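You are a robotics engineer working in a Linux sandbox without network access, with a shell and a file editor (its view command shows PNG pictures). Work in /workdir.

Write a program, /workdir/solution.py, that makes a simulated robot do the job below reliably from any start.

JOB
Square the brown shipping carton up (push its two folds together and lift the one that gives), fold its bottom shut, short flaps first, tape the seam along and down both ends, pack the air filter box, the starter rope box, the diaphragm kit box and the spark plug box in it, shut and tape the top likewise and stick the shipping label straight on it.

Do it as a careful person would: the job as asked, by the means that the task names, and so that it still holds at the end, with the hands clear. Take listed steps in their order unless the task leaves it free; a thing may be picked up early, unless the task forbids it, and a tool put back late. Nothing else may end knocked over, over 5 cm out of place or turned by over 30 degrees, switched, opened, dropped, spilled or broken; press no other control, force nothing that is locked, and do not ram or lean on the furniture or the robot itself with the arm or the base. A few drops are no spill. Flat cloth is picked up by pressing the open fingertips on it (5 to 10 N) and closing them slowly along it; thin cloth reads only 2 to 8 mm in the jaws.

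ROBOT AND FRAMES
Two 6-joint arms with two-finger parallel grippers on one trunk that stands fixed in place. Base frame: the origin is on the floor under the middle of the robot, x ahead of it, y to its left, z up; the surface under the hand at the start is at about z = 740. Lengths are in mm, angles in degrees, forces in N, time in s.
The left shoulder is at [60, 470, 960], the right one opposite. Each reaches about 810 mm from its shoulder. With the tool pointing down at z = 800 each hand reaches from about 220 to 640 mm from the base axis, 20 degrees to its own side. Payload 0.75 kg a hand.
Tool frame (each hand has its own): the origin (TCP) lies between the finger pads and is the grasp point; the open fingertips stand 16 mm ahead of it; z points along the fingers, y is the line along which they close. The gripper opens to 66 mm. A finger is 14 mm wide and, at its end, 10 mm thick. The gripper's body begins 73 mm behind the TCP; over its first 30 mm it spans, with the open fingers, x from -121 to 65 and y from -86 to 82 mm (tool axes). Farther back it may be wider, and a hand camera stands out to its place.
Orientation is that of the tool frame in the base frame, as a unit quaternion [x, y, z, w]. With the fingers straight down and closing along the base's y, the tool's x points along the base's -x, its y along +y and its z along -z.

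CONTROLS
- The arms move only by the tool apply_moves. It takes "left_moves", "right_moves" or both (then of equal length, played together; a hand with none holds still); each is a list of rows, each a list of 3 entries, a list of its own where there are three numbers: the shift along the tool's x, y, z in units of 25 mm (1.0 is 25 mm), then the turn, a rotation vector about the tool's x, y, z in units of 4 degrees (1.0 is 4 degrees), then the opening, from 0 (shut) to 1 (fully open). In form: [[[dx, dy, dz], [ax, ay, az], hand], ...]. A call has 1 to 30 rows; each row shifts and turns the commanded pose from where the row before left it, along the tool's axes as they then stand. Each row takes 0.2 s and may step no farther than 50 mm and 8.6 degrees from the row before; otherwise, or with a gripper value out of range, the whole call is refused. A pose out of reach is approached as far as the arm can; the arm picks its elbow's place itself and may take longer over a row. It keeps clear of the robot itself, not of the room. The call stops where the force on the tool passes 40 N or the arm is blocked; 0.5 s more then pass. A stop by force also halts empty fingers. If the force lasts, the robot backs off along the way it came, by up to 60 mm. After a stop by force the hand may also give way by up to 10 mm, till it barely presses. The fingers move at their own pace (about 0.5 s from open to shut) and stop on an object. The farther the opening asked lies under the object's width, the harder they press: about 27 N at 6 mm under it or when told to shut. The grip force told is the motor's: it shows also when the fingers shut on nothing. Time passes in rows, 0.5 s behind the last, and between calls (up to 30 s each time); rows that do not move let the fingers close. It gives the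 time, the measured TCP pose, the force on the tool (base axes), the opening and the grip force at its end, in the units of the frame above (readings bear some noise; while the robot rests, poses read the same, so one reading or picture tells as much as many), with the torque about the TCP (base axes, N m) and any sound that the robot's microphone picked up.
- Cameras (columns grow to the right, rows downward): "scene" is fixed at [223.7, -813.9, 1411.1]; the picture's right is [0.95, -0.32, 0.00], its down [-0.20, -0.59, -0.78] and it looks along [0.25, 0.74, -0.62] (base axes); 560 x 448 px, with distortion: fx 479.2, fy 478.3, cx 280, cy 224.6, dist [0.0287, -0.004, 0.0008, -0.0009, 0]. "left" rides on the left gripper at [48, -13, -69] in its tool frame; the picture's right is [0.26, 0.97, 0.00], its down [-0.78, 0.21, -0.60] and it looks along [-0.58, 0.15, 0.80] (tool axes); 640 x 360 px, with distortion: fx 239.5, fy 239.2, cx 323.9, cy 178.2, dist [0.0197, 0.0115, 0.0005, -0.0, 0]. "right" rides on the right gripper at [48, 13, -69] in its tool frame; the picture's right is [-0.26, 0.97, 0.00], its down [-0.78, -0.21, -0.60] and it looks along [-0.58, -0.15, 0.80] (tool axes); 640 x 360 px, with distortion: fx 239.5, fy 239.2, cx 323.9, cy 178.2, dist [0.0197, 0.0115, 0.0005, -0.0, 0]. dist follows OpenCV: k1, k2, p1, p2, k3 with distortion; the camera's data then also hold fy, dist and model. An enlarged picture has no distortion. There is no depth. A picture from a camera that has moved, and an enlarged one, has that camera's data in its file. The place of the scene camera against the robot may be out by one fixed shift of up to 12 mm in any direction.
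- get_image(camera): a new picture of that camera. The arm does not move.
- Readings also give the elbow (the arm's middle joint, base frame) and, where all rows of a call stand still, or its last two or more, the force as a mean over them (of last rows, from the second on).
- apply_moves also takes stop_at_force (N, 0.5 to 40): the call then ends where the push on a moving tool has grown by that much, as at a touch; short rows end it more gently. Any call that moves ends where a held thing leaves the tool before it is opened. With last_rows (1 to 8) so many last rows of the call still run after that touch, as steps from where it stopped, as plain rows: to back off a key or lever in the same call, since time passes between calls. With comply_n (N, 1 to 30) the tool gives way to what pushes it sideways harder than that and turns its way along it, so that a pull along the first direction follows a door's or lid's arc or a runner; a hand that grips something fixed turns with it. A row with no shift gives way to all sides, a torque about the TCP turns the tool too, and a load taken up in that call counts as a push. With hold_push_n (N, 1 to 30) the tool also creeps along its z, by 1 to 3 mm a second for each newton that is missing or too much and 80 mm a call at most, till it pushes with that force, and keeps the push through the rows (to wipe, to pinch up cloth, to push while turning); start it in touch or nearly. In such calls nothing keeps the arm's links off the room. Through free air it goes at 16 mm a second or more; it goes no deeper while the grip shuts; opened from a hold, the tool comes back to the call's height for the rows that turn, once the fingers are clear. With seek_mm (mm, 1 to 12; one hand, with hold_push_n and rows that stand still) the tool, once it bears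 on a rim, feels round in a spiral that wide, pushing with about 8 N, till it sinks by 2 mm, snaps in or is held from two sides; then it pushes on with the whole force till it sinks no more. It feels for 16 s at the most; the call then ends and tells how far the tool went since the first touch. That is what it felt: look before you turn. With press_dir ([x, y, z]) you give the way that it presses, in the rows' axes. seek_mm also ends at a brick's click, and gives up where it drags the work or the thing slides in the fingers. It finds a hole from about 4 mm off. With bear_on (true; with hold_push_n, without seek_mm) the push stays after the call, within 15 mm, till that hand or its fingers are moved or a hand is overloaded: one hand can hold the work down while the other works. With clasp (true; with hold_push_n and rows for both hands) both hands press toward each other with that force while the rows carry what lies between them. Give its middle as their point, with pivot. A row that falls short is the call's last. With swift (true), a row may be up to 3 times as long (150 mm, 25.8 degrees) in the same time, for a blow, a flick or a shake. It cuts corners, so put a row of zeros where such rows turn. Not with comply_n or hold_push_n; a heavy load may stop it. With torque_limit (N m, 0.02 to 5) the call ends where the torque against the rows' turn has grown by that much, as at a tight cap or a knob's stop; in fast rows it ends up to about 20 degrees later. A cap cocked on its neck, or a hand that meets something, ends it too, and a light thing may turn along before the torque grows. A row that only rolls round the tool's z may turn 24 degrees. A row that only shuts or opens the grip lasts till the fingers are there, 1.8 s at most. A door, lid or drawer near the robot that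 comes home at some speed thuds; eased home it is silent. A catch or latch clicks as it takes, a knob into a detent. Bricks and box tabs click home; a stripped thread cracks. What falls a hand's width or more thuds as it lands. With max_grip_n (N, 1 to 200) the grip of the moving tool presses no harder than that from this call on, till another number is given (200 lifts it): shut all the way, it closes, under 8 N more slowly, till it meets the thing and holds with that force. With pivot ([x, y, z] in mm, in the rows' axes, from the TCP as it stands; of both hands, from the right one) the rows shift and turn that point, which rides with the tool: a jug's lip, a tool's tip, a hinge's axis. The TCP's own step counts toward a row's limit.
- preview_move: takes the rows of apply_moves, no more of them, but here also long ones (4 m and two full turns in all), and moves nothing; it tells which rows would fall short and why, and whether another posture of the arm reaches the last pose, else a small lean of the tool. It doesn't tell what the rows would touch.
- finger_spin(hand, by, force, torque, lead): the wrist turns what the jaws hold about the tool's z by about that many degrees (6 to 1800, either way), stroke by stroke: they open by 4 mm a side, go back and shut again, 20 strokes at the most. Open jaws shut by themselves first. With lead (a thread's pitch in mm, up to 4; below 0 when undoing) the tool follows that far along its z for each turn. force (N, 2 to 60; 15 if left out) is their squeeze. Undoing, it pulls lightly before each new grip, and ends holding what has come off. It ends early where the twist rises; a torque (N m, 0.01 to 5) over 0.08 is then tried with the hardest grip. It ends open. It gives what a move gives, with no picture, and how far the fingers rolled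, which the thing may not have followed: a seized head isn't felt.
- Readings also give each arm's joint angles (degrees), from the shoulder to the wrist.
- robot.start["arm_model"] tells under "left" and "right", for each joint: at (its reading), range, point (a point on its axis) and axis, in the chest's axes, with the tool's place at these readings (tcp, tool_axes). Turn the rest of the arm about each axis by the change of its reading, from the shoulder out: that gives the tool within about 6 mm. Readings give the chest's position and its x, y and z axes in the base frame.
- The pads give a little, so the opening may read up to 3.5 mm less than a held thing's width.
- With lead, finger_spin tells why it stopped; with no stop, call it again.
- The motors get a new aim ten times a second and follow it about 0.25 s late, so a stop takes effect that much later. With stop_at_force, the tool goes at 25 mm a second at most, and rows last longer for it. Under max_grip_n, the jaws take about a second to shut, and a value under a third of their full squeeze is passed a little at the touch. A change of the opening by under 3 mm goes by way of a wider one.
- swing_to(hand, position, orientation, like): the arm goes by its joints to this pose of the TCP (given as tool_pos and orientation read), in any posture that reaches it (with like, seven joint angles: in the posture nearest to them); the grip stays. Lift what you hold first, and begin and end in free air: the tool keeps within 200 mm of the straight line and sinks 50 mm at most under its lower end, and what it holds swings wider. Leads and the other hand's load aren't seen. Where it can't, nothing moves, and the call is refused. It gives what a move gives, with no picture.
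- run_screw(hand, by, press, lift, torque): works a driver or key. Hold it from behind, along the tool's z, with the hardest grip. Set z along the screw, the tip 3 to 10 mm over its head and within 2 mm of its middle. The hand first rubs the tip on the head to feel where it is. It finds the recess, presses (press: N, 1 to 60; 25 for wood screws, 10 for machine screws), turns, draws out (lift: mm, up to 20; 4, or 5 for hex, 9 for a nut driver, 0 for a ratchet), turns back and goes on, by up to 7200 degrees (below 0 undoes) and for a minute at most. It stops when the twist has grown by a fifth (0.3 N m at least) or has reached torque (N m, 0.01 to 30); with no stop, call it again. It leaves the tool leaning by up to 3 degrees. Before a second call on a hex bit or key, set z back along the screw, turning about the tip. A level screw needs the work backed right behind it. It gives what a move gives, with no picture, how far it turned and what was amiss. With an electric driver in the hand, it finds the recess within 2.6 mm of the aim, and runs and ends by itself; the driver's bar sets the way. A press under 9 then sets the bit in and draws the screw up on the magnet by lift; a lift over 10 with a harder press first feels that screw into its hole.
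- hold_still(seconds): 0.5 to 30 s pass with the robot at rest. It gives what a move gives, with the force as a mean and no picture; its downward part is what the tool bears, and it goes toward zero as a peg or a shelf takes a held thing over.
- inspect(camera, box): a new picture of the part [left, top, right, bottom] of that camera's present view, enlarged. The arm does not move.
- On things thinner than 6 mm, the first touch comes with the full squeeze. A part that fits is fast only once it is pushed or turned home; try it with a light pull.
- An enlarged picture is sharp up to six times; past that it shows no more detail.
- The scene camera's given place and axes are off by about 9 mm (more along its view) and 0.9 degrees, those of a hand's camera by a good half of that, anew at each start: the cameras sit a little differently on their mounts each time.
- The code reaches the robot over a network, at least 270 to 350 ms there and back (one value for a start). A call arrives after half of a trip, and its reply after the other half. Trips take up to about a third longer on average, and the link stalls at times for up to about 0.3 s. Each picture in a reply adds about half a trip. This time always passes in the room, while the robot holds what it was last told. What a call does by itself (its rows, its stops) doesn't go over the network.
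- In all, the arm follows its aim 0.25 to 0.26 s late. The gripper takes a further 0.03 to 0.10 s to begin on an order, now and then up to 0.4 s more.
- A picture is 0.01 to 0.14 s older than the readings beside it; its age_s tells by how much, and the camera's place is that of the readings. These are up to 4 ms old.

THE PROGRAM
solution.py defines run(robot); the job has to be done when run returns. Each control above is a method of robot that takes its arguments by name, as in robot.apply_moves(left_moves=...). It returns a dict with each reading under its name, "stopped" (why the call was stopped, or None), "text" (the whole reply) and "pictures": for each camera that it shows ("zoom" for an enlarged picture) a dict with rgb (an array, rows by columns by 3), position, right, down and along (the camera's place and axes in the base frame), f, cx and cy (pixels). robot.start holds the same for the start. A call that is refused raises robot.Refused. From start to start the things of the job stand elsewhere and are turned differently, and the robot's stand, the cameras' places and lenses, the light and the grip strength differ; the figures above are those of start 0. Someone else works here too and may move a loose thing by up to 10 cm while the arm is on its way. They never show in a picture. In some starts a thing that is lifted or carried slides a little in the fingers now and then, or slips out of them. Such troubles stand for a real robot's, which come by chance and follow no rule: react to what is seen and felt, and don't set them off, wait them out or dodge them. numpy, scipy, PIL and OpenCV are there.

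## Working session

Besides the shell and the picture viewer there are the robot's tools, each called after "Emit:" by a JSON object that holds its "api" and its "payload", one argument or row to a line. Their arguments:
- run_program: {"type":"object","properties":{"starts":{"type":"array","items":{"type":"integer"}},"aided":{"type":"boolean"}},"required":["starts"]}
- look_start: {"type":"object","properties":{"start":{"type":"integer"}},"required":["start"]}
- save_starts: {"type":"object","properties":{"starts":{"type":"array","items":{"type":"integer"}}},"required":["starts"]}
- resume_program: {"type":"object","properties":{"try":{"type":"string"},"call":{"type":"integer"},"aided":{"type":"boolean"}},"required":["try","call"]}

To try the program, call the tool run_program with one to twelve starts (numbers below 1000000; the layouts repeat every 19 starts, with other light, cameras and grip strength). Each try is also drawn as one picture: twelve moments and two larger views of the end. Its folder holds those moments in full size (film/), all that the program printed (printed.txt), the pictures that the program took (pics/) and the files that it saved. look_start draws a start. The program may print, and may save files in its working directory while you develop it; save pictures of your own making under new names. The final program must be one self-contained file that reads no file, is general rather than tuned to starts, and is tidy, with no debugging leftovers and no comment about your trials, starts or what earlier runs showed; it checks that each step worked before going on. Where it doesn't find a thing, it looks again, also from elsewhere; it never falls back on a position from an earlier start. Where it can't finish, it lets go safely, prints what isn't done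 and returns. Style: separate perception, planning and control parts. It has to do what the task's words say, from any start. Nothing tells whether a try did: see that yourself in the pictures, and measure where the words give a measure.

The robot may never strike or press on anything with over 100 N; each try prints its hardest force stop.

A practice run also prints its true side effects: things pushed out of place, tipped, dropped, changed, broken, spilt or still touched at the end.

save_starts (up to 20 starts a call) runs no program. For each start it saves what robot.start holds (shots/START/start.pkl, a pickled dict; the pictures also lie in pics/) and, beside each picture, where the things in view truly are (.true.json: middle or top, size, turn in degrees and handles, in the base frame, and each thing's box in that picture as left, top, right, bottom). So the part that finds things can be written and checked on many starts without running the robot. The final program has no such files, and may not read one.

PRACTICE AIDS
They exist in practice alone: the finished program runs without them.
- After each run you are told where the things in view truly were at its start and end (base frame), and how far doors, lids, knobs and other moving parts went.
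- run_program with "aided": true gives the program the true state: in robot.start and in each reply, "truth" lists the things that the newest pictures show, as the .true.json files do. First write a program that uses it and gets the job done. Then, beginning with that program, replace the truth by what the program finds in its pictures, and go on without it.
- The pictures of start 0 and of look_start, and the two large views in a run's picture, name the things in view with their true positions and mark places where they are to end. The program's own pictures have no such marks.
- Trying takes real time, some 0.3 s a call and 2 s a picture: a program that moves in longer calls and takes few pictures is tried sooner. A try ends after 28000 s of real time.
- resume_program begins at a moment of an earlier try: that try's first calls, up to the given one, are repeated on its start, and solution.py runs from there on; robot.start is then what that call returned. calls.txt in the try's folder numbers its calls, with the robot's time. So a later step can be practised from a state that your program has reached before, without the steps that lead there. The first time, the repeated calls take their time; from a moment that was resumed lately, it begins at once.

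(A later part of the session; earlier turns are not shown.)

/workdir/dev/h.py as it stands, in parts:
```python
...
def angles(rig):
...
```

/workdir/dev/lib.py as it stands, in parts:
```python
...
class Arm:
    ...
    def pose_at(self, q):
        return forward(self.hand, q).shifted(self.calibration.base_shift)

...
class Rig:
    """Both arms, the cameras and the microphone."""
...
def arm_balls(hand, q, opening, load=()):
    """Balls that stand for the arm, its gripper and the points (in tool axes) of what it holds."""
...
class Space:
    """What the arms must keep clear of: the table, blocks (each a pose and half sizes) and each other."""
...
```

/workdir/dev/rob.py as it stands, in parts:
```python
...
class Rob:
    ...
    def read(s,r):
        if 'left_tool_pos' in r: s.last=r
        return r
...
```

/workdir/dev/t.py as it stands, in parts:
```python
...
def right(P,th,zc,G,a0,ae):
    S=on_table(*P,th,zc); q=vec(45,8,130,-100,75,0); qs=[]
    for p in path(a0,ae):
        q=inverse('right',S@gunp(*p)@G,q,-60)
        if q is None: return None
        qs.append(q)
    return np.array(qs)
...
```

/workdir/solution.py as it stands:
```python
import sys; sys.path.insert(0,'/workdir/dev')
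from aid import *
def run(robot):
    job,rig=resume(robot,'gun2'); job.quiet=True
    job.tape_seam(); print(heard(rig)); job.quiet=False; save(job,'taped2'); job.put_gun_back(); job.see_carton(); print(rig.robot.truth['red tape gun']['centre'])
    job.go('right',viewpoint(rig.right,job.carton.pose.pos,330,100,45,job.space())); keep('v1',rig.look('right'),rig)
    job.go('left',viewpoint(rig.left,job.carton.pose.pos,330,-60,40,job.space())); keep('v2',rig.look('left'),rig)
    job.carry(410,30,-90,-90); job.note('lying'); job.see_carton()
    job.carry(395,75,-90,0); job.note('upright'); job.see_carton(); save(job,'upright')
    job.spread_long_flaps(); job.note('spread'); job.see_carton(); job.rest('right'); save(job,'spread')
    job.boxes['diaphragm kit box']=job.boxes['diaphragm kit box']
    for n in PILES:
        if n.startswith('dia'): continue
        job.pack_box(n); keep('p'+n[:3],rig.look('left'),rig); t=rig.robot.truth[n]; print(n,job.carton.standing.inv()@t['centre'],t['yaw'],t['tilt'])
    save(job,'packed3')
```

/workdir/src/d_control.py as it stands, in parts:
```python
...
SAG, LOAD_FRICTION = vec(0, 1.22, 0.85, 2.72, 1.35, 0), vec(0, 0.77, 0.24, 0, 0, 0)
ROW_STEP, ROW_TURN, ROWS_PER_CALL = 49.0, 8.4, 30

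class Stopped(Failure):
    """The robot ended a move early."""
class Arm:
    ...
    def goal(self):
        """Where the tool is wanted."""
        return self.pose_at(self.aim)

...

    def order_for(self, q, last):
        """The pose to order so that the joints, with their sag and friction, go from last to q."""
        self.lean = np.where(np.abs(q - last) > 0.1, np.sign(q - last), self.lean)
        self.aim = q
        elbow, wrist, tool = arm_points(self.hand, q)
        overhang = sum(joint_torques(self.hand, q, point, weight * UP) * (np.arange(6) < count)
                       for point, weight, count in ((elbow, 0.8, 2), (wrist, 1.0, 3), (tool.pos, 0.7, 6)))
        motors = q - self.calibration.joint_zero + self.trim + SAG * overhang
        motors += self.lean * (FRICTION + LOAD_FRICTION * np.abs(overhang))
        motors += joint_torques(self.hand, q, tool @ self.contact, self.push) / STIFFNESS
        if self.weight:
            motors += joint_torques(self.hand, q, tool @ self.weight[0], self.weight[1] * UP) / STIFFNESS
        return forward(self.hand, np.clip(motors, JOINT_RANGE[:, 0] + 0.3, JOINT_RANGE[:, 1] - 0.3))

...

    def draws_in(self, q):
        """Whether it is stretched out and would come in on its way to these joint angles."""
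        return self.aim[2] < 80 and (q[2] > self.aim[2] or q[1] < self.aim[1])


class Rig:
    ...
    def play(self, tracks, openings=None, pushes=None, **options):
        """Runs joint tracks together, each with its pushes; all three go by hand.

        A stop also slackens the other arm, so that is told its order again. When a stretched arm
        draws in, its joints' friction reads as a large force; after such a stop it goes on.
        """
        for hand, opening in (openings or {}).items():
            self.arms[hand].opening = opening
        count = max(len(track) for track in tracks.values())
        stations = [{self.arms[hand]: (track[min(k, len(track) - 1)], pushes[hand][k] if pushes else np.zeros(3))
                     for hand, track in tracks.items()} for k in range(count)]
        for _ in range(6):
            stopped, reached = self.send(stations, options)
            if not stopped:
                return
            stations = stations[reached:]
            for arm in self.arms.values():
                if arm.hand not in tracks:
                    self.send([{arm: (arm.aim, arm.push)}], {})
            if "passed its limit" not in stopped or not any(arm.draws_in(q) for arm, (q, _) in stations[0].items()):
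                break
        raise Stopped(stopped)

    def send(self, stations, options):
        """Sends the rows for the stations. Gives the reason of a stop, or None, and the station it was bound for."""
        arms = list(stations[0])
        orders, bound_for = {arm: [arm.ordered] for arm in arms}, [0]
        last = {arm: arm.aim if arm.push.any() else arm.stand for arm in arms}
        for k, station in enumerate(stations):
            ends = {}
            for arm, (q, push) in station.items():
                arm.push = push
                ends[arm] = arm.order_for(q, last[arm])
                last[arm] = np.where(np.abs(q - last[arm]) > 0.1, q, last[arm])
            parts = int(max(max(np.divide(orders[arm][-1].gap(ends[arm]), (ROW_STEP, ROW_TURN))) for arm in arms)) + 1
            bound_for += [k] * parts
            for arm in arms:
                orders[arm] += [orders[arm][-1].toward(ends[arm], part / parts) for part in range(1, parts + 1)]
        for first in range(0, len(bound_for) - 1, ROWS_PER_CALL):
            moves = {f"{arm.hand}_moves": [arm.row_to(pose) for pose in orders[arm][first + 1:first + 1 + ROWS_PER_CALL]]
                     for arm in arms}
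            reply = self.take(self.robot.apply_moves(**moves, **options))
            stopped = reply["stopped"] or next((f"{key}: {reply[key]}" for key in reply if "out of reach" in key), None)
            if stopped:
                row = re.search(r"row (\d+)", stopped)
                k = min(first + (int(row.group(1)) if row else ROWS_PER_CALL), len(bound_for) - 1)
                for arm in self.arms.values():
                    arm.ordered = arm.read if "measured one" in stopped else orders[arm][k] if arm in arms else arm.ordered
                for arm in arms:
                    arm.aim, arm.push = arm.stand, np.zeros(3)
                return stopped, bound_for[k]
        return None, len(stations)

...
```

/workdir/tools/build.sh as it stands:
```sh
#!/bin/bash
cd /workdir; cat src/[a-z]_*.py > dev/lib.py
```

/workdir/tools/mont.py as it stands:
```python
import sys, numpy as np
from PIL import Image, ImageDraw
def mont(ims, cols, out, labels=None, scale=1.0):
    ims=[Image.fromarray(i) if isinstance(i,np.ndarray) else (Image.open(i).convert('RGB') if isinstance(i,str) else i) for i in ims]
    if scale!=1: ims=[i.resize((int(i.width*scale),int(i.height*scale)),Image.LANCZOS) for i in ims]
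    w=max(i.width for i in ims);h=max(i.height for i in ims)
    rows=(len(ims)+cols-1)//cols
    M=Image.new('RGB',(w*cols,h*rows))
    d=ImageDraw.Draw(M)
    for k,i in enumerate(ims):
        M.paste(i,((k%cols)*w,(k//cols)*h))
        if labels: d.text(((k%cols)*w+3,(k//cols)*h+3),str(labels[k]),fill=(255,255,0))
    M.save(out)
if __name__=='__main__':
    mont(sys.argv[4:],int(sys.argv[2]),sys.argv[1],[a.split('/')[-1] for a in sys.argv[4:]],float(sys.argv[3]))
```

View /workdir/runs/043_start14/film.png

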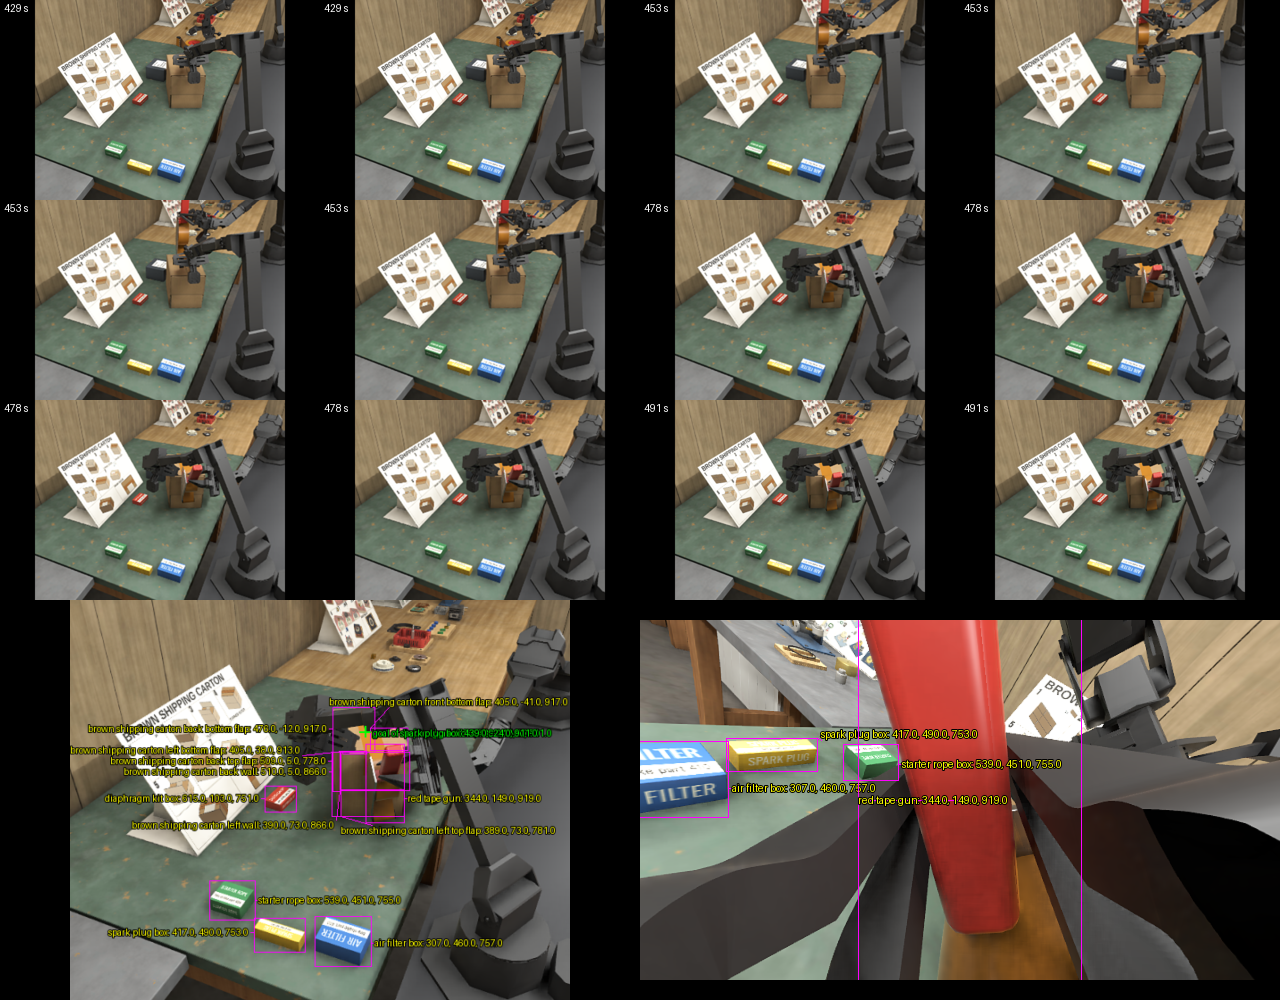

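```bash
cd /workdir; python3 - <<'E'
p='src/d_control.py'; s=open(p).read()
s=s.replace('''    def order_for(self, q, last):
        """The pose to order so that the joints, with their sag and friction, go from last to q."""
        self.lean = np.where(np.abs(q - last) > 0.1, np.sign(q - last), self.lean)
''','''    def order_for(self, q, last, idle):
        """The pose to order so that the joints, with their sag and friction, go from last to q.

        The idle joints are left to their friction.
        """
        self.lean = np.where(np.abs(q - last) > 0.1, np.sign(q - last), self.lean)
        self.lean[list(idle)] = 0
''')
s=s.replace('''    def draws_in(self, q):
        """Whether it is stretched out and would come in on its way to these joint angles."""
        return self.aim[2] < 80 and (q[2] > self.aim[2] or q[1] < self.aim[1])
''','''
def eased(start, goal, push):
    """The steps to the goal posture, each with its push and its idle joints.

    When a stretched arm raises its shoulder and bends its elbow at once, their friction reads
    as a force that stops the robot. So these two joints then take turns.
    """
    if push.any() or start[ELBOW] > 72 or goal[SHOULDER] > start[SHOULDER] - 0.1 or goal[ELBOW] < start[ELBOW] + 0.1:
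        return [(goal, push, ())]
    way = np.linspace(start, goal, int((start[SHOULDER] - goal[SHOULDER]) / 2) + 2)
    steps = []
    for before, after in zip(way, way[1:]):
        raised = np.where(np.arange(6) == ELBOW, before, after)
        steps += [(before, push, (ELBOW,)), (raised, push, (ELBOW,)), (raised, push, (SHOULDER,)), (after, push, (SHOULDER,))]
    return steps
''')
s=s.replace('''        A stop also slackens the other arm, so that is told its order again. When a stretched arm
        draws in, its joints' friction reads as a large force; after such a stop it goes on.
        """''','''        A stop also slackens the other arm, so that is told its order again. After a stop by
        force of an arm that is stretched out, where friction reads as force, it goes on.
        """''')
old=s[s.index("        count = max(len(track) for track in tracks.values())"):s.index("    def send(self")]
new='''        stations = []
        for k in range(max(len(track) for track in tracks.values())):
            steps = {}
            for hand, track in tracks.items():
                arm = self.arms[hand]
                steps[arm] = eased(stations[-1][arm][0] if stations else arm.aim, track[min(k, len(track) - 1)],
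                                   pushes[hand][k] if pushes else np.zeros(3))
            stations += [{arm: steps[arm][min(n, len(steps[arm]) - 1)] for arm in steps}
                         for n in range(max(map(len, steps.values())))]
        for _ in range(4):
            stopped, reached = self.send(stations, options)
            if not stopped:
                return
            stations = stations[reached:]
            for arm in self.arms.values():
                if arm.hand not in tracks:
                    self.send([{arm: (arm.aim, arm.push, ())}], {})
            if "passed its limit" not in stopped or all(arm.aim[ELBOW] > 80 for arm in stations[0]):
                break
        raise Stopped(stopped)

'''
s=s.replace(old,new)
s=s.replace('''            for arm, (q, push) in station.items():
                arm.push = push
                ends[arm] = arm.order_for(q, last[arm])''','''            for arm, (q, push, idle) in station.items():
                arm.push = push
                ends[arm] = arm.order_for(q, last[arm], idle)''')
s=s.replace("ROW_STEP, ROW_TURN, ROWS_PER_CALL =","SHOULDER, ELBOW = 1, 2\nROW_STEP, ROW_TURN, ROWS_PER_CALL =")
open(p,'w').write(s)
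E
sh tools/build.sh; cd dev; time python3 dry.py 038_start14 gun2 2>&1 | tail -2
```

```text
CK packed3 000_start14 call 304 t 729.6
dry ok, t 299 call 185
real	0m25.429s
user	0m25.250s
sys	0m0.246s
```

Emit:
{"api": "resume_program", "payload": {
  "try": "038_start14",
  "call": 185,
  "aided": true
}}

```text
start 14: the program crashed; ended at 483 s after 19 calls; force stops 1, the hardest at 40 N; side effects: parcel back bottom is still touched; parcel gun is still touched; parcel gun does not stay where it was left; picture: runs/044_start14/film.png
truly, at the start (base frame, mm): brown shipping carton middle [405.0, 55.0, 742.0], turned -90.0 degrees; air filter box middle [289.0, 320.0, 757.0], turned -90.0 degrees; brown shipping carton inside top [360.0, 55.0, 818.0], turned -90.0 degrees; starter rope box middle [523.0, 217.0, 755.0], turned -177.0 degrees; diaphragm kit box middle [615.0, 103.0, 751.0], turned -94.0 degrees; spark plug box middle [427.0, 308.0, 753.0], turned 22.0 degrees; shipping label middle [605.0, -170.0, 815.0], turned -90.0 degrees; brown shipping carton back bottom flap middle [316.0, -95.0, 751.0], turned to 0.0 degrees (shut 90.0, open 0.0); brown shipping carton back wall middle [405.0, -95.0, 751.0], turned to 178.0 degrees (shut 90.0, open 0.0); brown shipping carton back top flap middle [494.0, -95.0, 751.0], turned to 0.0 degrees (shut 90.0, open 0.0); brown shipping carton front bottom flap middle [316.0, 55.0, 742.0], turned to 0.0 degrees (shut 90.0, open 0.0); brown shipping carton left bottom flap middle [320.0, 90.0, 748.0], turned to 0.0 degrees (shut 90.0, open 0.0); brown shipping carton left wall middle [405.0, 90.0, 748.0], turned to 2.0 degrees (shut 90.0, open 0.0); brown shipping carton front top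 flap middle [494.0, 55.0, 742.0], turned to 0.0 degrees (shut 90.0, open 0.0); brown shipping carton left top flap middle [490.0, 90.0, 748.0], turned to 0.0 degrees (shut 90.0, open 0.0); red tape gun middle [449.0, -346.0, 769.0], turned 10.0 degrees
truly, at the end (base frame, mm): brown shipping carton middle [370.0, -59.0, 866.0], turned -63.0 degrees; air filter box middle [307.0, 460.0, 757.0], turned 1.0 degrees; brown shipping carton inside top [438.0, -24.0, 911.0], turned -63.0 degrees; starter rope box middle [539.0, 451.0, 755.0], turned -180.0 degrees; diaphragm kit box middle [615.0, 103.0, 751.0], turned -94.0 degrees; spark plug box middle [417.0, 490.0, 753.0], turned 1.0 degrees; brown shipping carton left bottom flap middle [405.0, 38.0, 913.0], turned to 90.0 degrees (shut 90.0, open 0.0); brown shipping carton back bottom flap middle [476.0, -12.0, 917.0], turned to 90.3 degrees (shut 90.0, open 0.0); red tape gun middle [349.0, 160.0, 964.0], turned -62.0 degrees; brown shipping carton back wall middle [510.0, 5.0, 866.0], turned to 92.6 degrees (shut 90.0, open 0.0); brown shipping carton left wall middle [389.0, 73.0, 866.0], turned to 87.4 degrees (shut 90.0, open 0.0); brown shipping carton front bottom flap middle [404.0, -42.0, 917.0], turned to 90.3 degrees (shut 90.0, open 0.0); brown shipping carton right bottom flap middle [475.0, -92.0, 913.0], turned to 90.0 degrees (shut 90.0, open 0.0); brown shipping carton left top flap middle [389.0, 73.0, 781.0], turned to 0.0 degrees (shut 90.0, open 0.0); brown shipping carton back top flap middle [509.0, 5.0, 778.0], turned to 0.8 degrees (shut 90.0, open 0.0); brown shipping carton right wall middle [491.0, -127.0, 866.0], turned to 87.4 degrees (shut 90.0, open 0.0)
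truly, parts that move: brown shipping carton back bottom flap turns from 90 (shut) to 0 (open) degrees: 0 at the start, 0 to 90.3 on the way, 90.3 at the end; brown shipping carton back wall turns from 90 (shut) to 0 (open) degrees: 178 at the start, 92.5 to 178 on the way, 92.6 at the end; brown shipping carton back top flap turns from 90 (shut) to 0 (open) degrees: 0 at the start, -0.6 to 0.8 on the way, 0.8 at the end; brown shipping carton front bottom flap turns from 90 (shut) to 0 (open) degrees: 0 at the start, 0 to 90.3 on the way, 90.3 at the end; brown shipping carton left bottom flap turns from 90 (shut) to 0 (open) degrees: 0 at the start, 0 to 90 on the way, 90 at the end; brown shipping carton left wall turns from 90 (shut) to 0 (open) degrees: 2 at the start, 2 to 87.5 on the way, 87.4 at the end; brown shipping carton front top flap turns from 90 (shut) to 0 (open) degrees: 0 at the start, 0 to 0 on the way, 0 at the end; brown shipping carton left top flap turns from 90 (shut) to 0 (open) degrees: 0 at the start, 0 to 0 on the way, 0 at the end
resumed 038_start14/ck_gun2.pkl
Traceback (most recent call last):
  File "solution.py", line 5, in run
    job.tape_seam(); print(heard(rig)); job.quiet=False; save(job,'taped2'); job.put_gun_back(); job.see_carton(); print(rig.robot.truth['red tape gun']['centre'])
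    ~~~~~~~~~~~~~^^
  File "/workdir/dev/lib.py", line 1357, in tape_seam
    rig.move(right=[key(-side - 4, low, 50), key(-side - 14, low + 30, 40), key(-side - 16, low + 125, 15)], step=12)
    ~~~~~~~~^^^^^^^^^^^^^^^^^^^^^^^^^^^^^^^^^^^^^^^^^^^^^^^^^^^^^^^^^^^^^^^^^^^^^^^^^^^^^^^^^^^^^^^^^^^^^^^^^^^^^^^^^
  File "/workdir/dev/lib.py", line 791, in move
    self.play(tracks, openings, pushes)
    ~~~~~~~~~^^^^^^^^^^^^^^^^^^^^^^^^^^
  File "/workdir/dev/lib.py", line 735, in play
    raise Stopped(stopped)
lib.Stopped: stopped in row 6 (right hand): the arm was blocked; the commanded pose is now the measured one
```

```bash
cd /workdir; cut -c1-420 runs/044_start14/log.txt | tail -10; tail -8 runs/044_start14/calls.txt | cut -c1-600; ls runs/044_start14/film; python3 tools/mont.py v/a.png 2 1.2 $(ls runs/044_start14/film/*.png | tail -2)
```

```text
#200 apply_moves {} rows=[10] t=474.1 L[466.9, 64.7, 938.1] F[0.5, -0.3, 23.6] w0.1 R[317.6, 211.7, 1013.0] F[-3.2, 6.8, -1.1] w23.0 stop=None
   heard: rip
#201 apply_moves {} rows=[30] t=478.7 L[467.6, 64.9, 938.7] F[-1.9, 1.7, 3.1] w0.1 R[320.3, 213.0, 1000.3] F[1.1, 1.0, -2.6] w23.0 stop=stopped in row 18 (right hand): the force on the tool passed its limit at 40 N (the readings are from after the stop); the commanded pose is now the measured one
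   stops so far: 1, the hardest at 40 N | stopped in row 18 (right hand): the force on the tool passed its limit at 40 N (the readings are from after the stop); the commanded pose is now the measured one
#202 apply_moves {} rows=[1] t=479.7 L[467.9, 65.4, 938.4] F[-1.3, -0.1, 19.2] w0.1 R[320.3, 212.9, 999.8] F[-0.5, 2.3, -2.7] w23.0 stop=None
   stops so far: 1, the hardest at 40 N
#203 apply_moves {} rows=[30] t=481.7 L[468.0, 65.3, 938.8] F[-1.8, 0.3, 1.9] w0.1 R[319.4, 214.9, 999.8] F[-0.2, 2.7, -3.5] w23.0 stop=stopped in row 6 (right hand): the arm was blocked; the commanded pose is now the measured one
   stops so far: 2, the hardest at 40 N | stopped in row 6 (right hand): the arm was blocked; the commanded pose is now the measured one
#204 apply_moves {} rows=[1] t=482.8 L[468.1, 65.7, 938.3] F[-1.6, 1.6, 17.0] w0.1 R[319.4, 214.8, 999.3] F[-0.3, 2.8, -3.8] w23.0 stop=None
   stops so far: 2, the hardest at 40 N
197 463.6 s apply_moves
198 469.9 s apply_moves
199 471.3 s apply_moves
200 474.1 s apply_moves
201 478.7 s apply_moves
202 479.7 s apply_moves
203 481.7 s apply_moves
204 482.8 s apply_moves
00_429s.png
01_429s.png
02_453s.png
03_453s.png
04_453s.png
05_453s.png
06_479s.png
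07_479s.png
08_479s.png
09_479s.png
10_483s.png
11_483s.png
```

View /workdir/v/a.png

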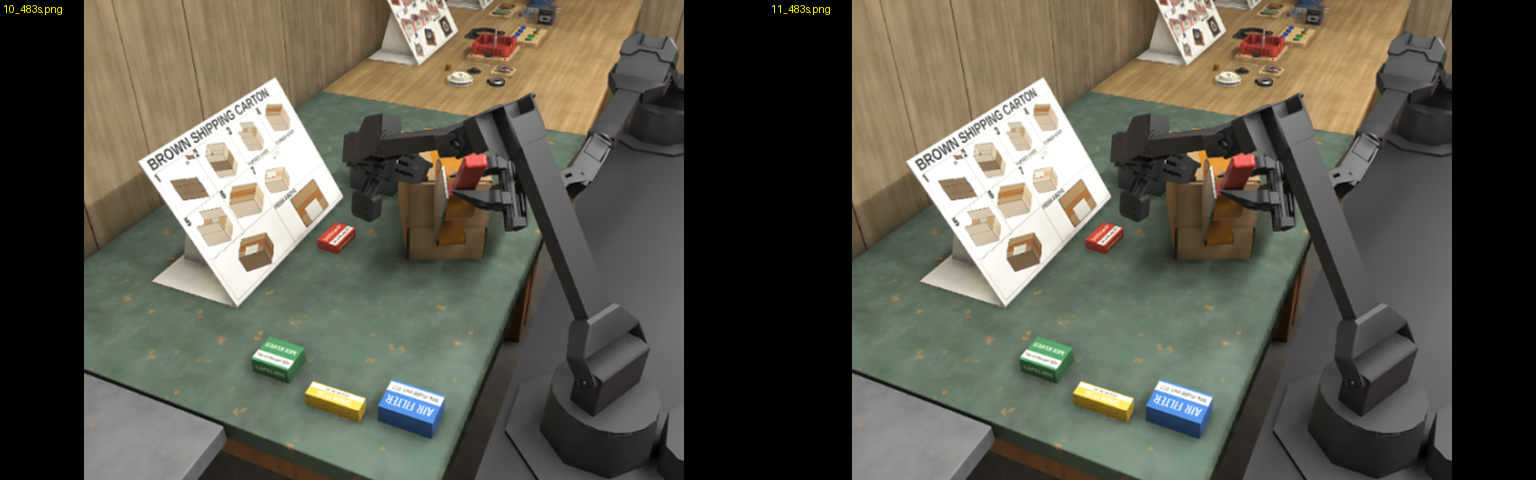

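```bash
cd /workdir/dev; cat > dry2.py <<'E'
import lib,numpy as np
_p=lib.Rig.play
def p(s,tracks,*a,**k):
    if 'right' in tracks and s.right.load is not None and len(s.right.load):
        sp=lib.Space([],s.arms.values())
        t=tracks['right']
        print('play',len(t))
        for q in t[::max(1,len(t)//4)]+[t[-1]]:
            pts,r=lib.arm_balls('right',q,22,s.right.load); o,ro=sp.arms['left']; D=lib.cdist(pts,o)-r[:,None]-ro; i,j=np.unravel_index(D.argmin(),D.shape)
            print('  ',q.round(),s.right.pose_at(q).pos.round(),round(D.min()),i,len(pts),j,len(o),pts[i].round(),o[j].round())
    return _p(s,tracks,*a,**k)
lib.Rig.play=p
import runpy,sys
sys.argv=['dry.py']+sys.argv[1:]
runpy.run_path('dry.py')
E
python3 dry2.py 038_start14 gun2 2>&1 | awk '/CK taped2/{exit} {print}' | tail -32
```

```text
   [  52.   13.  106. -146.   48.  -31.] [ 471.  -74. 1133.] 73 94 125 7 77 [468. -28. 925.] [464.  45. 926.]
   [  58.   17.  101. -140.   49.  -42.] [ 450.  -32. 1132.] 49 92 125 7 77 [456.  -3. 929.] [464.  45. 926.]
   [  63.   20.   95. -135.   49.  -53.] [ 429.   10. 1132.] 28 92 125 6 77 [444.  21. 927.] [454.  47. 926.]
   [  67.   25.   87. -130.   49.  -64.] [ 408.   51. 1131.] 23 94 125 6 77 [432.  43. 920.] [454.  47. 926.]
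   [  70.   29.   80. -125.   49.  -74.] [ 390.   86. 1131.] 23 82 125 6 77 [432.  44. 931.] [454.  47. 926.]
play 27
   [  71.   30.   79. -125.   49.  -76.] [ 387.   91. 1130.] 24 82 125 6 77 [431.  47. 930.] [454.  47. 926.]
   [  73.   35.   72. -121.   49.  -85.] [ 372.  122. 1123.] 31 84 125 10 77 [421.  65. 936.] [449.  67. 950.]
   [  76.   40.   63. -117.   48.  -95.] [ 356.  153. 1115.] 20 74 125 42 77 [ 391.  125. 1005.] [392. 131. 986.]
   [  77.   46.   55. -113.   47. -107.] [ 342.  181. 1101.] 18 74 125 42 77 [383. 141. 998.] [392. 131. 986.]
   [  79.   51.   49. -111.   46. -116.] [ 332.  201. 1077.] 14 76 125 42 77 [393. 120. 977.] [392. 131. 986.]
   [  79.   53.   47. -111.   46. -119.] [ 328.  208. 1068.] 15 98 125 67 77 [ 297.  279. 1119.] [ 323.  327. 1127.]
play 3
   [  79.   53.   47. -111.   46. -119.] [ 328.  208. 1064.] 16 98 125 67 77 [ 297.  279. 1114.] [ 323.  327. 1127.]
   [  79.   53.   48. -111.   46. -120.] [ 329.  207. 1061.] 17 98 125 67 77 [ 297.  280. 1109.] [ 323.  327. 1127.]
   [  79.   53.   49. -112.   46. -119.] [ 330.  205. 1061.] 18 98 125 67 77 [ 298.  278. 1109.] [ 323.  327. 1127.]
   [  79.   53.   49. -112.   46. -119.] [ 330.  205. 1061.] 18 98 125 67 77 [ 298.  278. 1109.] [ 323.  327. 1127.]
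play 10
   [  79.   53.   48. -112.   46. -119.] [ 329.  207. 1059.] 17 98 125 67 77 [ 297.  280. 1107.] [ 323.  327. 1127.]
   [  79.   54.   49. -113.   47. -118.] [ 329.  207. 1048.] 22 98 125 67 77 [ 297.  280. 1096.] [ 323.  327. 1127.]
   [  79.   55.   49. -114.   47. -116.] [ 329.  207. 1037.] 20 74 125 32 77 [378. 150. 946.] [398. 153. 947.]
   [  79.   56.   50. -115.   48. -114.] [ 329.  207. 1026.] 23 74 125 32 77 [378. 150. 935.] [398. 153. 947.]
   [  79.   56.   50. -116.   49. -112.] [ 329.  207. 1015.] 30 74 125 32 77 [378. 150. 923.] [398. 153. 947.]
   [  79.   57.   50. -117.   49. -112.] [ 329.  207. 1009.] 30 66 125 43 77 [ 380.  147. 1022.] [397. 152. 999.]
play 19
   [  79.   58.   48. -116.   49. -112.] [ 327.  211. 1014.] 32 100 125 66 77 [ 302.  270. 1082.] [ 353.  311. 1111.]
   [  79.   52.   51. -115.   49. -106.] [ 333.  198. 1055.] 23 74 125 32 77 [375. 156. 952.] [398. 153. 947.]
   [  77.   46.   56. -115.   49.  -99.] [ 344.  177. 1093.] 18 76 125 42 77 [394. 119. 972.] [392. 131. 986.]
   [  76.   41.   60. -115.   48.  -92.] [ 355.  154. 1131.] 25 76 125 42 77 [ 398.  112. 1001.] [392. 131. 986.]
   [  75.   36.   62. -113.   48.  -88.] [ 367.  132. 1168.] 19 90 125 42 77 [394. 119. 972.] [392. 131. 986.]
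   [  74.   33.   63. -112.   47.  -86.] [ 373.  120. 1187.] 10 92 125 42 77 [393. 122. 983.] [392. 131. 986.]
```

```bash
cd /workdir; for r in 039 040 041 042; do echo == $r; grep -n -B1 snap runs/${r}_start14/log.txt | cut -c1-250; tail -12 runs/${r}_start14/printed.txt | cut -c1-260; ls runs/${r}_start14/pics | tail -3; done; python3 tools/mont.py v/a.png 3 0.9 runs/04[0-3]_start14/film/11*.png
```

```text
== 039
19-#201 apply_moves {} rows=[10] t=458.6 L[472.5, 65.9, 969.7] F[-2.3, 1.1, 10.7] w0.0 R[469.9, -74.7, 1109.3] F[-3.5, -4.3, -4.8] w21.9 stop=None
20:   heard: snap
  File "solution.py", line 5, in run
    job.tape_seam(); rig.look('left'); save(job,'taped2'); job.put_gun_back(); job.note('gun'); print(rig.robot.truth['red tape gun']['centre'])
    ~~~~~~~~~~~~~^^
  File "/workdir/dev/lib.py", line 1272, in tape_seam
    rig.move(left=[(at @ holding_aside(), -4 * UP), (at @ holding_aside(), -HOLD_FORCE * UP)], step=6)
    ~~~~~~~~^^^^^^^^^^^^^^^^^^^^^^^^^^^^^^^^^^^^^^^^^^^^^^^^^^^^^^^^^^^^^^^^^^^^^^^^^^^^^^^^^^^^^^^^^^
  File "/workdir/dev/lib.py", line 746, in move
    self.play(tracks, openings, pushes)
    ~~~~~~~~~^^^^^^^^^^^^^^^^^^^^^^^^^^
  File "/workdir/dev/lib.py", line 720, in play
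    raise Stopped(stopped)
lib.Stopped: stopped in row 5 (left hand): the force on the tool passed its limit at 40 N (the readings are from after the stop); the commanded pose is now the measured one
243_scene.png
245_scene.json
245_scene.png
== 040
  File "solution.py", line 5, in run
    job.tape_seam(); rig.look('left'); save(job,'taped2'); job.put_gun_back(); job.note('gun'); print(rig.robot.truth['red tape gun']['centre'])
    ~~~~~~~~~~~~~^^
  File "/workdir/dev/lib.py", line 1287, in tape_seam
    rig.move(right=[key(wall, low, t, 0, press * 0.8)], turn=4)
    ~~~~~~~~^^^^^^^^^^^^^^^^^^^^^^^^^^^^^^^^^^^^^^^^^^^^^^^^^^^
  File "/workdir/dev/lib.py", line 746, in move
    self.play(tracks, openings, pushes)
    ~~~~~~~~~^^^^^^^^^^^^^^^^^^^^^^^^^^
  File "/workdir/dev/lib.py", line 720, in play
    raise Stopped(stopped)
lib.Stopped: stopped in row 4 (right hand): the force on the tool passed its limit at 40 N (the readings are from after the stop); the commanded pose is now the measured one
256_scene.png
258_scene.json
258_scene.png
== 041
  File "solution.py", line 5, in run
    job.tape_seam(); rig.look('left'); save(job,'taped2'); job.put_gun_back(); job.note('gun'); print(rig.robot.truth['red tape gun']['centre'])
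    ~~~~~~~~~~~~~^^
  File "/workdir/dev/lib.py", line 1287, in tape_seam
    rig.move(right=[key(wall, low, t, 0, press * 0.6)], turn=3)
    ~~~~~~~~^^^^^^^^^^^^^^^^^^^^^^^^^^^^^^^^^^^^^^^^^^^^^^^^^^^
  File "/workdir/dev/lib.py", line 746, in move
    self.play(tracks, openings, pushes)
    ~~~~~~~~~^^^^^^^^^^^^^^^^^^^^^^^^^^
  File "/workdir/dev/lib.py", line 720, in play
    raise Stopped(stopped)
lib.Stopped: stopped in row 4 (right hand): the force on the tool passed its limit at 40 N (the readings are from after the stop); the commanded pose is now the measured one
255_scene.png
257_scene.json
257_scene.png
== 042
  File "solution.py", line 5, in run
    job.tape_seam(); rig.look('left'); save(job,'taped2'); job.put_gun_back(); job.note('gun'); print(rig.robot.truth['red tape gun']['centre'])
    ~~~~~~~~~~~~~^^
  File "/workdir/dev/lib.py", line 1305, in tape_seam
    rig.move(right=[key(-side - 4, low, 50), key(-side - 25, low + 30, 42), key(-side - 75, low + 95, 20)], step=12)
    ~~~~~~~~^^^^^^^^^^^^^^^^^^^^^^^^^^^^^^^^^^^^^^^^^^^^^^^^^^^^^^^^^^^^^^^^^^^^^^^^^^^^^^^^^^^^^^^^^^^^^^^^^^^^^^^^
  File "/workdir/dev/lib.py", line 765, in move
    self.play(tracks, openings, pushes)
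    ~~~~~~~~~^^^^^^^^^^^^^^^^^^^^^^^^^^
  File "/workdir/dev/lib.py", line 711, in play
    raise Stopped(stopped)
lib.Stopped: stopped in row 11 (right hand): the arm was blocked; the commanded pose is now the measured one
255_scene.png
257_scene.json
257_scene.png
```

View /workdir/v/a.png

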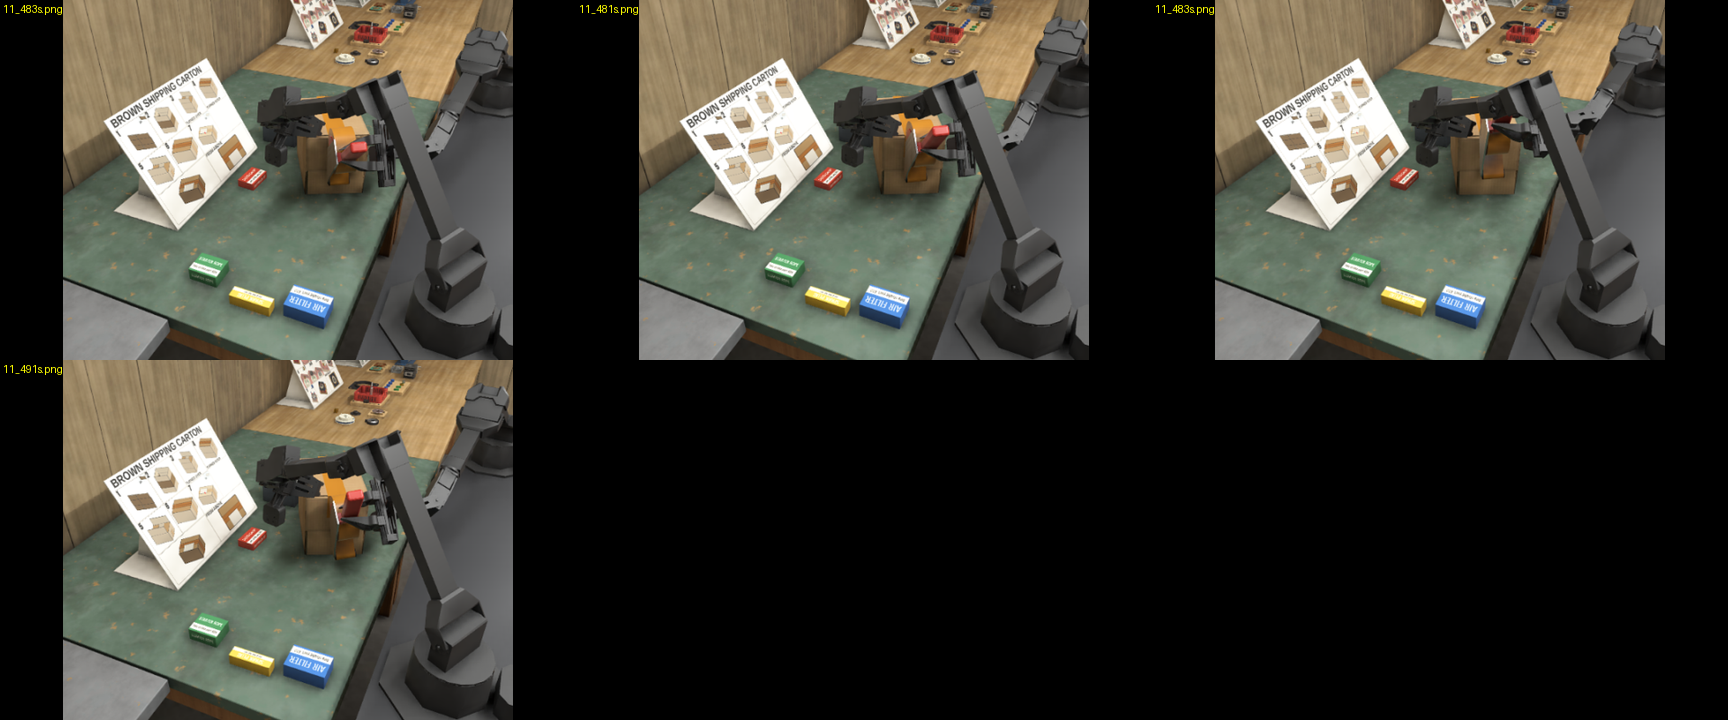

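```bash
cd /workdir; grep -l snap runs/*/log.txt; for f in $(grep -l snap runs/*/log.txt | head -5); do echo == $f; grep -B7 -A1 snap $f | grep -v get_image | sed 's/L\[.*R\[/R[/' | cut -c1-160; done; ls runs/03[0-7]_start14/solution.py
```

```text
runs/035_start14/log.txt
runs/036_start14/log.txt
runs/037_start14/log.txt
runs/038_start14/log.txt
runs/039_start14/log.txt
runs/043_start14/log.txt
== runs/035_start14/log.txt
#231 inspect {'camera': 'left', 'box': [206, 102, 466, 248]}
#232 apply_moves {} rows=[7] t=457.7 R[418.1, -19.6, 1162.7] F[0.6, 1.5, -6.9] w22.0 stop=None
#234 inspect {'camera': 'left', 'box': [206, 102, 466, 248]}
#235 apply_moves {} rows=[9] t=461.3 R[418.9, 9.8, 1130.1] F[-2.3, -8.2, -4.9] w22.0 stop=None
#236 apply_moves {} rows=[2] t=462.4 R[421.2, 19.2, 1119.7] F[-2.2, -7.0, 0.7] w22.0 stop=None
   heard: snap, rip
== runs/036_start14/log.txt
#229 apply_moves {} rows=[5] t=457.7 R[420.1, 13.8, 1119.0] F[-2.4, -8.5, -3.5] w22.0 stop=None
#230 apply_moves {} rows=[5] t=459.5 R[419.8, 2.2, 1138.9] F[3.3, 10.4, -4.5] w22.0 stop=None
#231 apply_moves {} rows=[5] t=461.3 R[418.4, -10.8, 1154.7] F[3.8, 10.2, -3.7] w22.0 stop=None
#233 inspect {'camera': 'left', 'box': [215, 88, 475, 235]}
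#234 apply_moves {} rows=[4] t=463.9 R[418.3, -24.0, 1169.3] F[1.8, 7.1, -4.7] w22.0 stop=None
#235 apply_moves {} rows=[4] t=465.5 R[417.4, -36.3, 1183.7] F[2.7, 9.2, -4.2] w22.0 stop=None
   heard: snap
#236 apply_moves {} rows=[4] t=467.1 R[416.1, -48.6, 1198.0] F[3.5, 9.6, -4.0] w22.0 stop=None
--
   heard: rip
#244 apply_moves {} rows=[2] t=476.8 R[416.9, -49.1, 1128.1] F[0.8, 1.7, -7.5] w22.0 stop=None
#245 apply_moves {} rows=[4] t=478.4 R[416.6, -61.2, 1121.1] F[2.9, 7.9, -5.3] w22.0 stop=None
#246 apply_moves {} rows=[4] t=480.0 R[416.6, -43.5, 1122.8] F[-1.0, -6.8, -4.0] w22.0 stop=None
#247 apply_moves {} rows=[4] t=481.6 R[417.2, -23.4, 1122.8] F[-1.6, -7.8, -5.3] w22.0 stop=None
#248 apply_moves {} rows=[4] t=483.2 R[417.7, -4.2, 1123.2] F[-2.6, -7.5, -4.4] w22.0 stop=None
#249 apply_moves {} rows=[4] t=484.8 R[418.9, 16.0, 1123.8] F[-1.8, -7.9, -4.4] w22.0 stop=None
   heard: snap
== runs/037_start14/log.txt
#225 apply_moves {} rows=[12] t=450.5 R[409.1, -291.9, 1151.5] F[2.6, 4.6, -3.8] w22.0 stop=None
   heard: rip, snap
#226 apply_moves {} rows=[30] t=457.4 R[412.6, -366.5, 879.2] F[0.8, 1.2, -2.0] w22.0 stop=None
== runs/038_start14/log.txt
#198 apply_moves {} rows=[5] t=456.9 R[486.2, -100.4, 1089.7] F[-2.6, -3.3, -2.7] w22.2 stop=None
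#200 apply_moves {} rows=[30] t=464.2 R[368.4, 110.8, 1103.9] F[-1.3, -4.8, 4.8] w28.8 stop=None
   heard: rip, rip
#201 apply_moves {} rows=[1] t=465.2 R[369.4, 114.6, 1102.1] F[-3.4, -7.5, 4.5] w28.8 stop=None
#203 apply_moves {} rows=[30] t=472.7 R[345.2, 219.6, 1049.0] F[-3.5, -14.7, 0.4] w22.6 stop=None
   heard: snap
#204 apply_moves {} rows=[3] t=474.0 R[343.4, 222.1, 1044.6] F[-3.3, -13.2, 3.5] w22.5 stop=None
== runs/039_start14/log.txt
#197 apply_moves {} rows=[2] t=451.4 R[514.3, -165.1, 1122.4] F[1.1, 0.2, 4.6] w22.2 stop=None
#199 apply_moves {} rows=[13] t=455.2 R[491.8, -99.7, 1108.7] F[-1.0, -11.3, -4.6] w23.9 stop=None
   heard: rip
#201 apply_moves {} rows=[10] t=458.6 R[469.9, -74.7, 1109.3] F[-3.5, -4.3, -4.8] w21.9 stop=None
   heard: snap
#202 apply_moves {} rows=[5] t=460.7 R[470.2, -74.6, 1109.4] F[-0.9, 0.3, -1.8] w21.9 stop=stopped in row 5 (left hand): the force on the tool passed its limit 
runs/030_start14/solution.py
runs/031_start14/solution.py
runs/032_start14/solution.py
runs/033_start14/solution.py
runs/034_start14/solution.py
runs/035_start14/solution.py
runs/036_start14/solution.py
runs/037_start14/solution.py
```

```bash
cd /workdir; for r in 035 036 037; do echo == $r; cat runs/${r}_start14/solution.py | tail -n +3 | cut -c1-260; cut -c1-200 runs/${r}_start14/printed.txt | tail -22; done
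```

```text
== 035
def run(robot):
    rig,st=begin(robot,'taped1'); F=st['flat']; T=vec(0,0,TIP); S=st['S']; a=rig.right
    def see(tag):
        v=rig.look('left'); c=true_carton(rig,False); g=gun_truth(rig); print(tag,tell(c)[:70],a.force,'roller',S.inv()@(a.pose@ROLLER),'gunc',a.pose.inv()@g['centre'] if 'red tape gun' in rig.robot.fresh else '',[k for k in rig.robot.fresh if 'tape' in k and 
        zoom(rig,'left',v,S@vec(40,0,TOPZ+15),130)
    def mv(h,*ps,**k): return rig.move(h,*[S@p for p in ps],**k)
    def press(n,f): a.push=(ROLLER,-f*(S.rot@n))
    rig.left.push=None; mv('left',Llong(90,15,op=36),Llong(90,70,op=36).shifted(-X*60),step=15)
    go(rig,'left',viewpoint(rig.left,S@vec(40,0,TOPZ),280,-135,35,900),940); see('left off')
    press(UP,3); mv('right',gun(20,TOPZ+12,0),step=5); see('3N')
    a.push=None; mv('right',gun(20,TOPZ+45,0),step=5); see('lifted')
    mv('right',gun(-10,TOPZ+12,0),step=5); press(UP,8);  mv('right',gun(-20,TOPZ+12,0),step=5); see('down')
    press(UP,5)
    for al in (-30,-45,-55,-65): mv('right',gun(-20,TOPZ+12,al),turn=3); print(al,heard(rig),a.force)
    see('tilted')
    a.push=None; mv('right',gun(-20,TOPZ+50,-65),step=5); see('up')
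resumed 034_start14/ck_taped1.pkl
left off K[418.4  25.2 866.4] yaw-91.9 Z[ -0.  -0. -57.] th88 B[l90 r90 f90 b90 [-0.5 -3.9 -0.1] roller [52.8 -3.9 56.8] gunc [-41.3  14.7  -7.1] []  225:rip
3N K[418.7  25.2 866.3] yaw-92.1 Z[  0.   0. -57.] th88 B[l90 r90 f90 b90 [ 2.8  9.  -4.5] roller [23.6  1.2 60.1] gunc [-42.   14.4  -7.6] []  
lifted K[418.7  25.2 866.3] yaw-92.1 Z[  0.   0. -57.] th88 B[l90 r90 f90 b90 [ 0.6  1.5 -6.9] roller [ 20.1   2.4 100.6] gunc [-41.8  13.8  -7.3] []  
down K[418.7  25.2 866.3] yaw-92.1 Z[  0.   0. -57.] th88 B[l90 r90 f90 b90 [-2.2 -7.   0.7] roller [-12.7  -0.2  56.9] gunc [-41.5  14.3  -7.6] []  236:snap, rip
-30  [ 2.1  7.2 -2.5]
-45  [1.8 5.5 1. ]
-55  [-3.1 -7.  22.3]
-65  [ 1.  -3.3 13.2]
tilted K[437.4  69.5 866. ] yaw-92.4 Z[ -0.   0. -57.] th88 B[l90 r90 f90 b90 [ 1.  -3.3 13.2] roller [-14.1  19.6  89.1] gunc [-45.4   7.8  -6.6] []  
up K[430.6  82.  866.2] yaw-92.7 Z[  0.  -0. -57.] th88 B[l90 r90 f90 b90 [ 0.   0.1 -8.1] roller [-21.8   0.3 104.7] gunc [-44.8  14.   -6. ] []  
== 036
def run(robot):
    rig,st=begin(robot,'taped1'); F=st['flat']; T=vec(0,0,TIP); S=st['S']; a=rig.right
    def say(tag): print(tag,a.force,'roller',S.inv()@(a.pose@ROLLER),rig.reply['stopped'] or '',heard(rig))
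    def see(tag):
        v=rig.look('left'); c=true_carton(rig,False); say(tag+' '+tell(c)[:34])
        zoom(rig,'left',v,S@vec(30,0,TOPZ+15),130)
    def mv(h,*ps,**k): return rig.move(h,*[S@p for p in ps],**k)
    def press(n,f): a.push=(ROLLER,-f*(S.rot@n))
    rig.left.push=None; mv('left',Llong(90,15,op=36),Llong(90,70,op=36).shifted(-X*60),step=15)
    go(rig,'left',viewpoint(rig.left,S@vec(10,0,TOPZ),250,-140,42,900),940,openings={'left':66}); Z=57
    for f,x in((7,35),(4,10),(2,-15)):
        press(UP,f); mv('right',gun(x,Z,0),step=5); say(f'{f}N')
    a.push=None
    for z in range(20,121,20):
        mv('right',gun(-15,Z+z,-z/5),step=5); say(f'lift {z}')
        if z in(40,120): see('')
    mv('right',gun(70,Z+20,0)); mv('right',gun(70,Z,0),step=5); say('touch'); press(UP,7); mv('right',gun(70,Z,0)); say('press'); mv('right',gun(50,Z,0),step=5); say('roll')
    a.push=None; mv('right',gun(50,Z+10,0),step=5)
    for x in (30,10,-10,-30,-50): mv('right',gun(x,Z+10,-10),step=5); say(f'air {x}')
    see('end')
resumed 034_start14/ck_taped1.pkl
7N [2.6 6.7 1.6] roller [39.4  0.2 56.6]  225:rip
4N [-1.7 -6.9 -1.2] roller [13.5  2.2 56.8]  228:rip
2N [-2.4 -8.5 -3.5] roller [-11.8   1.8  56.9]  
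lift 20 [ 3.3 10.4 -4.5] roller [-14.9   2.8  79.7]  
lift 40 [ 3.8 10.2 -3.7] roller [-15.2   2.2  99.2]  
 K[420.   25.1 866.3] yaw-92.0 Z[   [ 3.8 10.2 -3.7] roller [-15.2   2.2  99.2]  
lift 60 [ 1.8  7.1 -4.7] roller [-15.1   2.1 118.4]  
lift 80 [ 2.7  9.2 -4.2] roller [-15.9   2.1 138.6]  235:snap
lift 100 [ 3.5  9.6 -4. ] roller [-14.7   1.2 158.7]  
lift 120 [ 3.3  9.  -2.9] roller [-15.    1.9 179.2]  
 K[420.   25.  866.2] yaw-92.0 Z[   [ 3.3  9.  -2.9] roller [-15.    1.9 179.2]  
touch [ 0.2  0.5 -1.7] roller [70.3  3.3 60.2]  
press [-1.3 -1.9  6.9] roller [72.2  2.8 56.5]  242:rip
roll [-1.6 -6.4  3.3] roller [55.6  1.8 56.6]  243:rip
air 30 [ 2.9  7.9 -5.3] roller [28.8  1.7 69.1]  
air 10 [-1.  -6.8 -4. ] roller [11.3  1.5 70.5]  
air -10 [-1.6 -7.8 -5.3] roller [-9.2  1.3 70.4]  
air -30 [-2.6 -7.5 -4.4] roller [-28.4   1.1  70.5]  
air -50 [-1.8 -7.9 -4.4] roller [-48.4   1.1  70.7]  249:snap
end K[420.1  25.  866.2] yaw-92.0 Z[   [-1.8 -7.9 -4.4] roller [-48.4   1.1  70.7]  
== 037
def run(robot):
    rig,st=begin(robot,'taped1'); F=st['flat']; T=vec(0,0,TIP); S=st['S']; a=rig.right
    def mv(h,*ps,**k): return rig.move(h,*[S@p for p in ps],**k)
    a.push=None; mv('right',gun(70,110,0),gun(230,110,-20)); print(heard(rig))
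    G=on_table(449,-346,10,769)
    rig.move('right',(G@GRIP).shifted(UP*200),(G@GRIP).shifted(UP*30)); rig.settle('right'); rig.move('right',(G@GRIP).shifted(UP*2),step=8); a.carry=None
    rig.grip('right',66); rig.move('right',(G@GRIP).shifted(UP*100)); rig.look('scene'); print(gun_truth(rig))
    go(rig,'right',viewpoint(a,S@vec(ENDX,0,30),220,90,30,830),850); v=rig.look('right'); keep('wall',v,rig); keep('wallz',zoom(rig,'right',v,S@vec(ENDX,0,25),130),rig); print(tell(true_carton(rig,False)))
    rig.left.push=None; mv('left',Llong(90,15,op=36),Llong(90,70,op=36).shifted(-X*60),step=15); rest(rig,'left')
    go(rig,'right',viewpoint(a,S@vec(60,0,50),200,90,70,930),950); v=rig.look('right'); keep('top',v,rig)
    # trunk envelope
    def prev(P):
        p=a.ordered.inv()@P; r=robot.preview_move(right_moves=[[(p.pos/25).tolist(),(rotvec_of(p.rot)/4).tolist(),1]]); return r['text'].replace('\n',' ')[:230]
    go(rig,'right',Pose((330,-100,1050),axes_from((0.9,0.42,0),x=UP)),950)
    for w in ((190,60,900),(160,60,900),(130,60,900),(100,60,900),(130,60,940),(100,60,980),(70,0,980),(160,60,870)):
        P=Pose(w,axes_from((0.9,0.42,-0.1),x=(0,1,1))).advanced(200); print(w,prev(P))
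resumed 034_start14/ck_taped1.pkl
225:rip, snap
{'name': 'red tape gun', 'centre': [448.0, -345.0, 769.0], 'size': [307.0, 125.0, 58.0], 'yaw': 12.0, 'tilt': 0, 'foot_top_z': [740.0, 798.0], 'handles': [[360.0, -381.0, 769.0]]}
K[420.8  23.7 865.9] yaw-92.9 Z[  0.  -0. -57.] th88 B[l90 r90 f90 b90] T[l0 r-0 f10 b3]
(190, 60, 900) every row is in reach
(160, 60, 900) every row is in reach
(130, 60, 900) right hand would fall short: row 1 (row 1: the arm would meet the robot's body; short by 23.0 mm and 4.0 degrees; no clear posture reaches the last pose from here; it does with the tool
(100, 60, 900) right hand would fall short: row 1 (row 1: the arm would meet the robot's body; short by 58.0 mm and 8.0 degrees; no clear posture reaches the last pose from here; it does with the tool
(130, 60, 940) every row is in reach
(100, 60, 980) every row is in reach
(70, 0, 980) every row is in reach
(160, 60, 870) right hand would fall short: row 1 (row 1: the arm would meet the robot's body; short by 10.0 mm and 1.0 degrees; no clear posture reaches the last pose from here; it does with the tool
```

```bash
cd /workdir; ls runs/036_start14/pics/*.png runs/037_start14/pics/*.png; python3 tools/mont.py v/a.png 3 0.9 $(ls runs/036_start14/pics/*zoom*.png runs/037_start14/pics/*right*.png | tail -6)
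```

```text
runs/036_start14/pics/282_left.png
runs/036_start14/pics/283_zoom.png
runs/036_start14/pics/288_left.png
runs/036_start14/pics/289_zoom.png
runs/036_start14/pics/301_left.png
runs/036_start14/pics/302_zoom.png
runs/037_start14/pics/283_scene.png
runs/037_start14/pics/285_right.png
runs/037_start14/pics/286_zoom.png
runs/037_start14/pics/290_right.png
```

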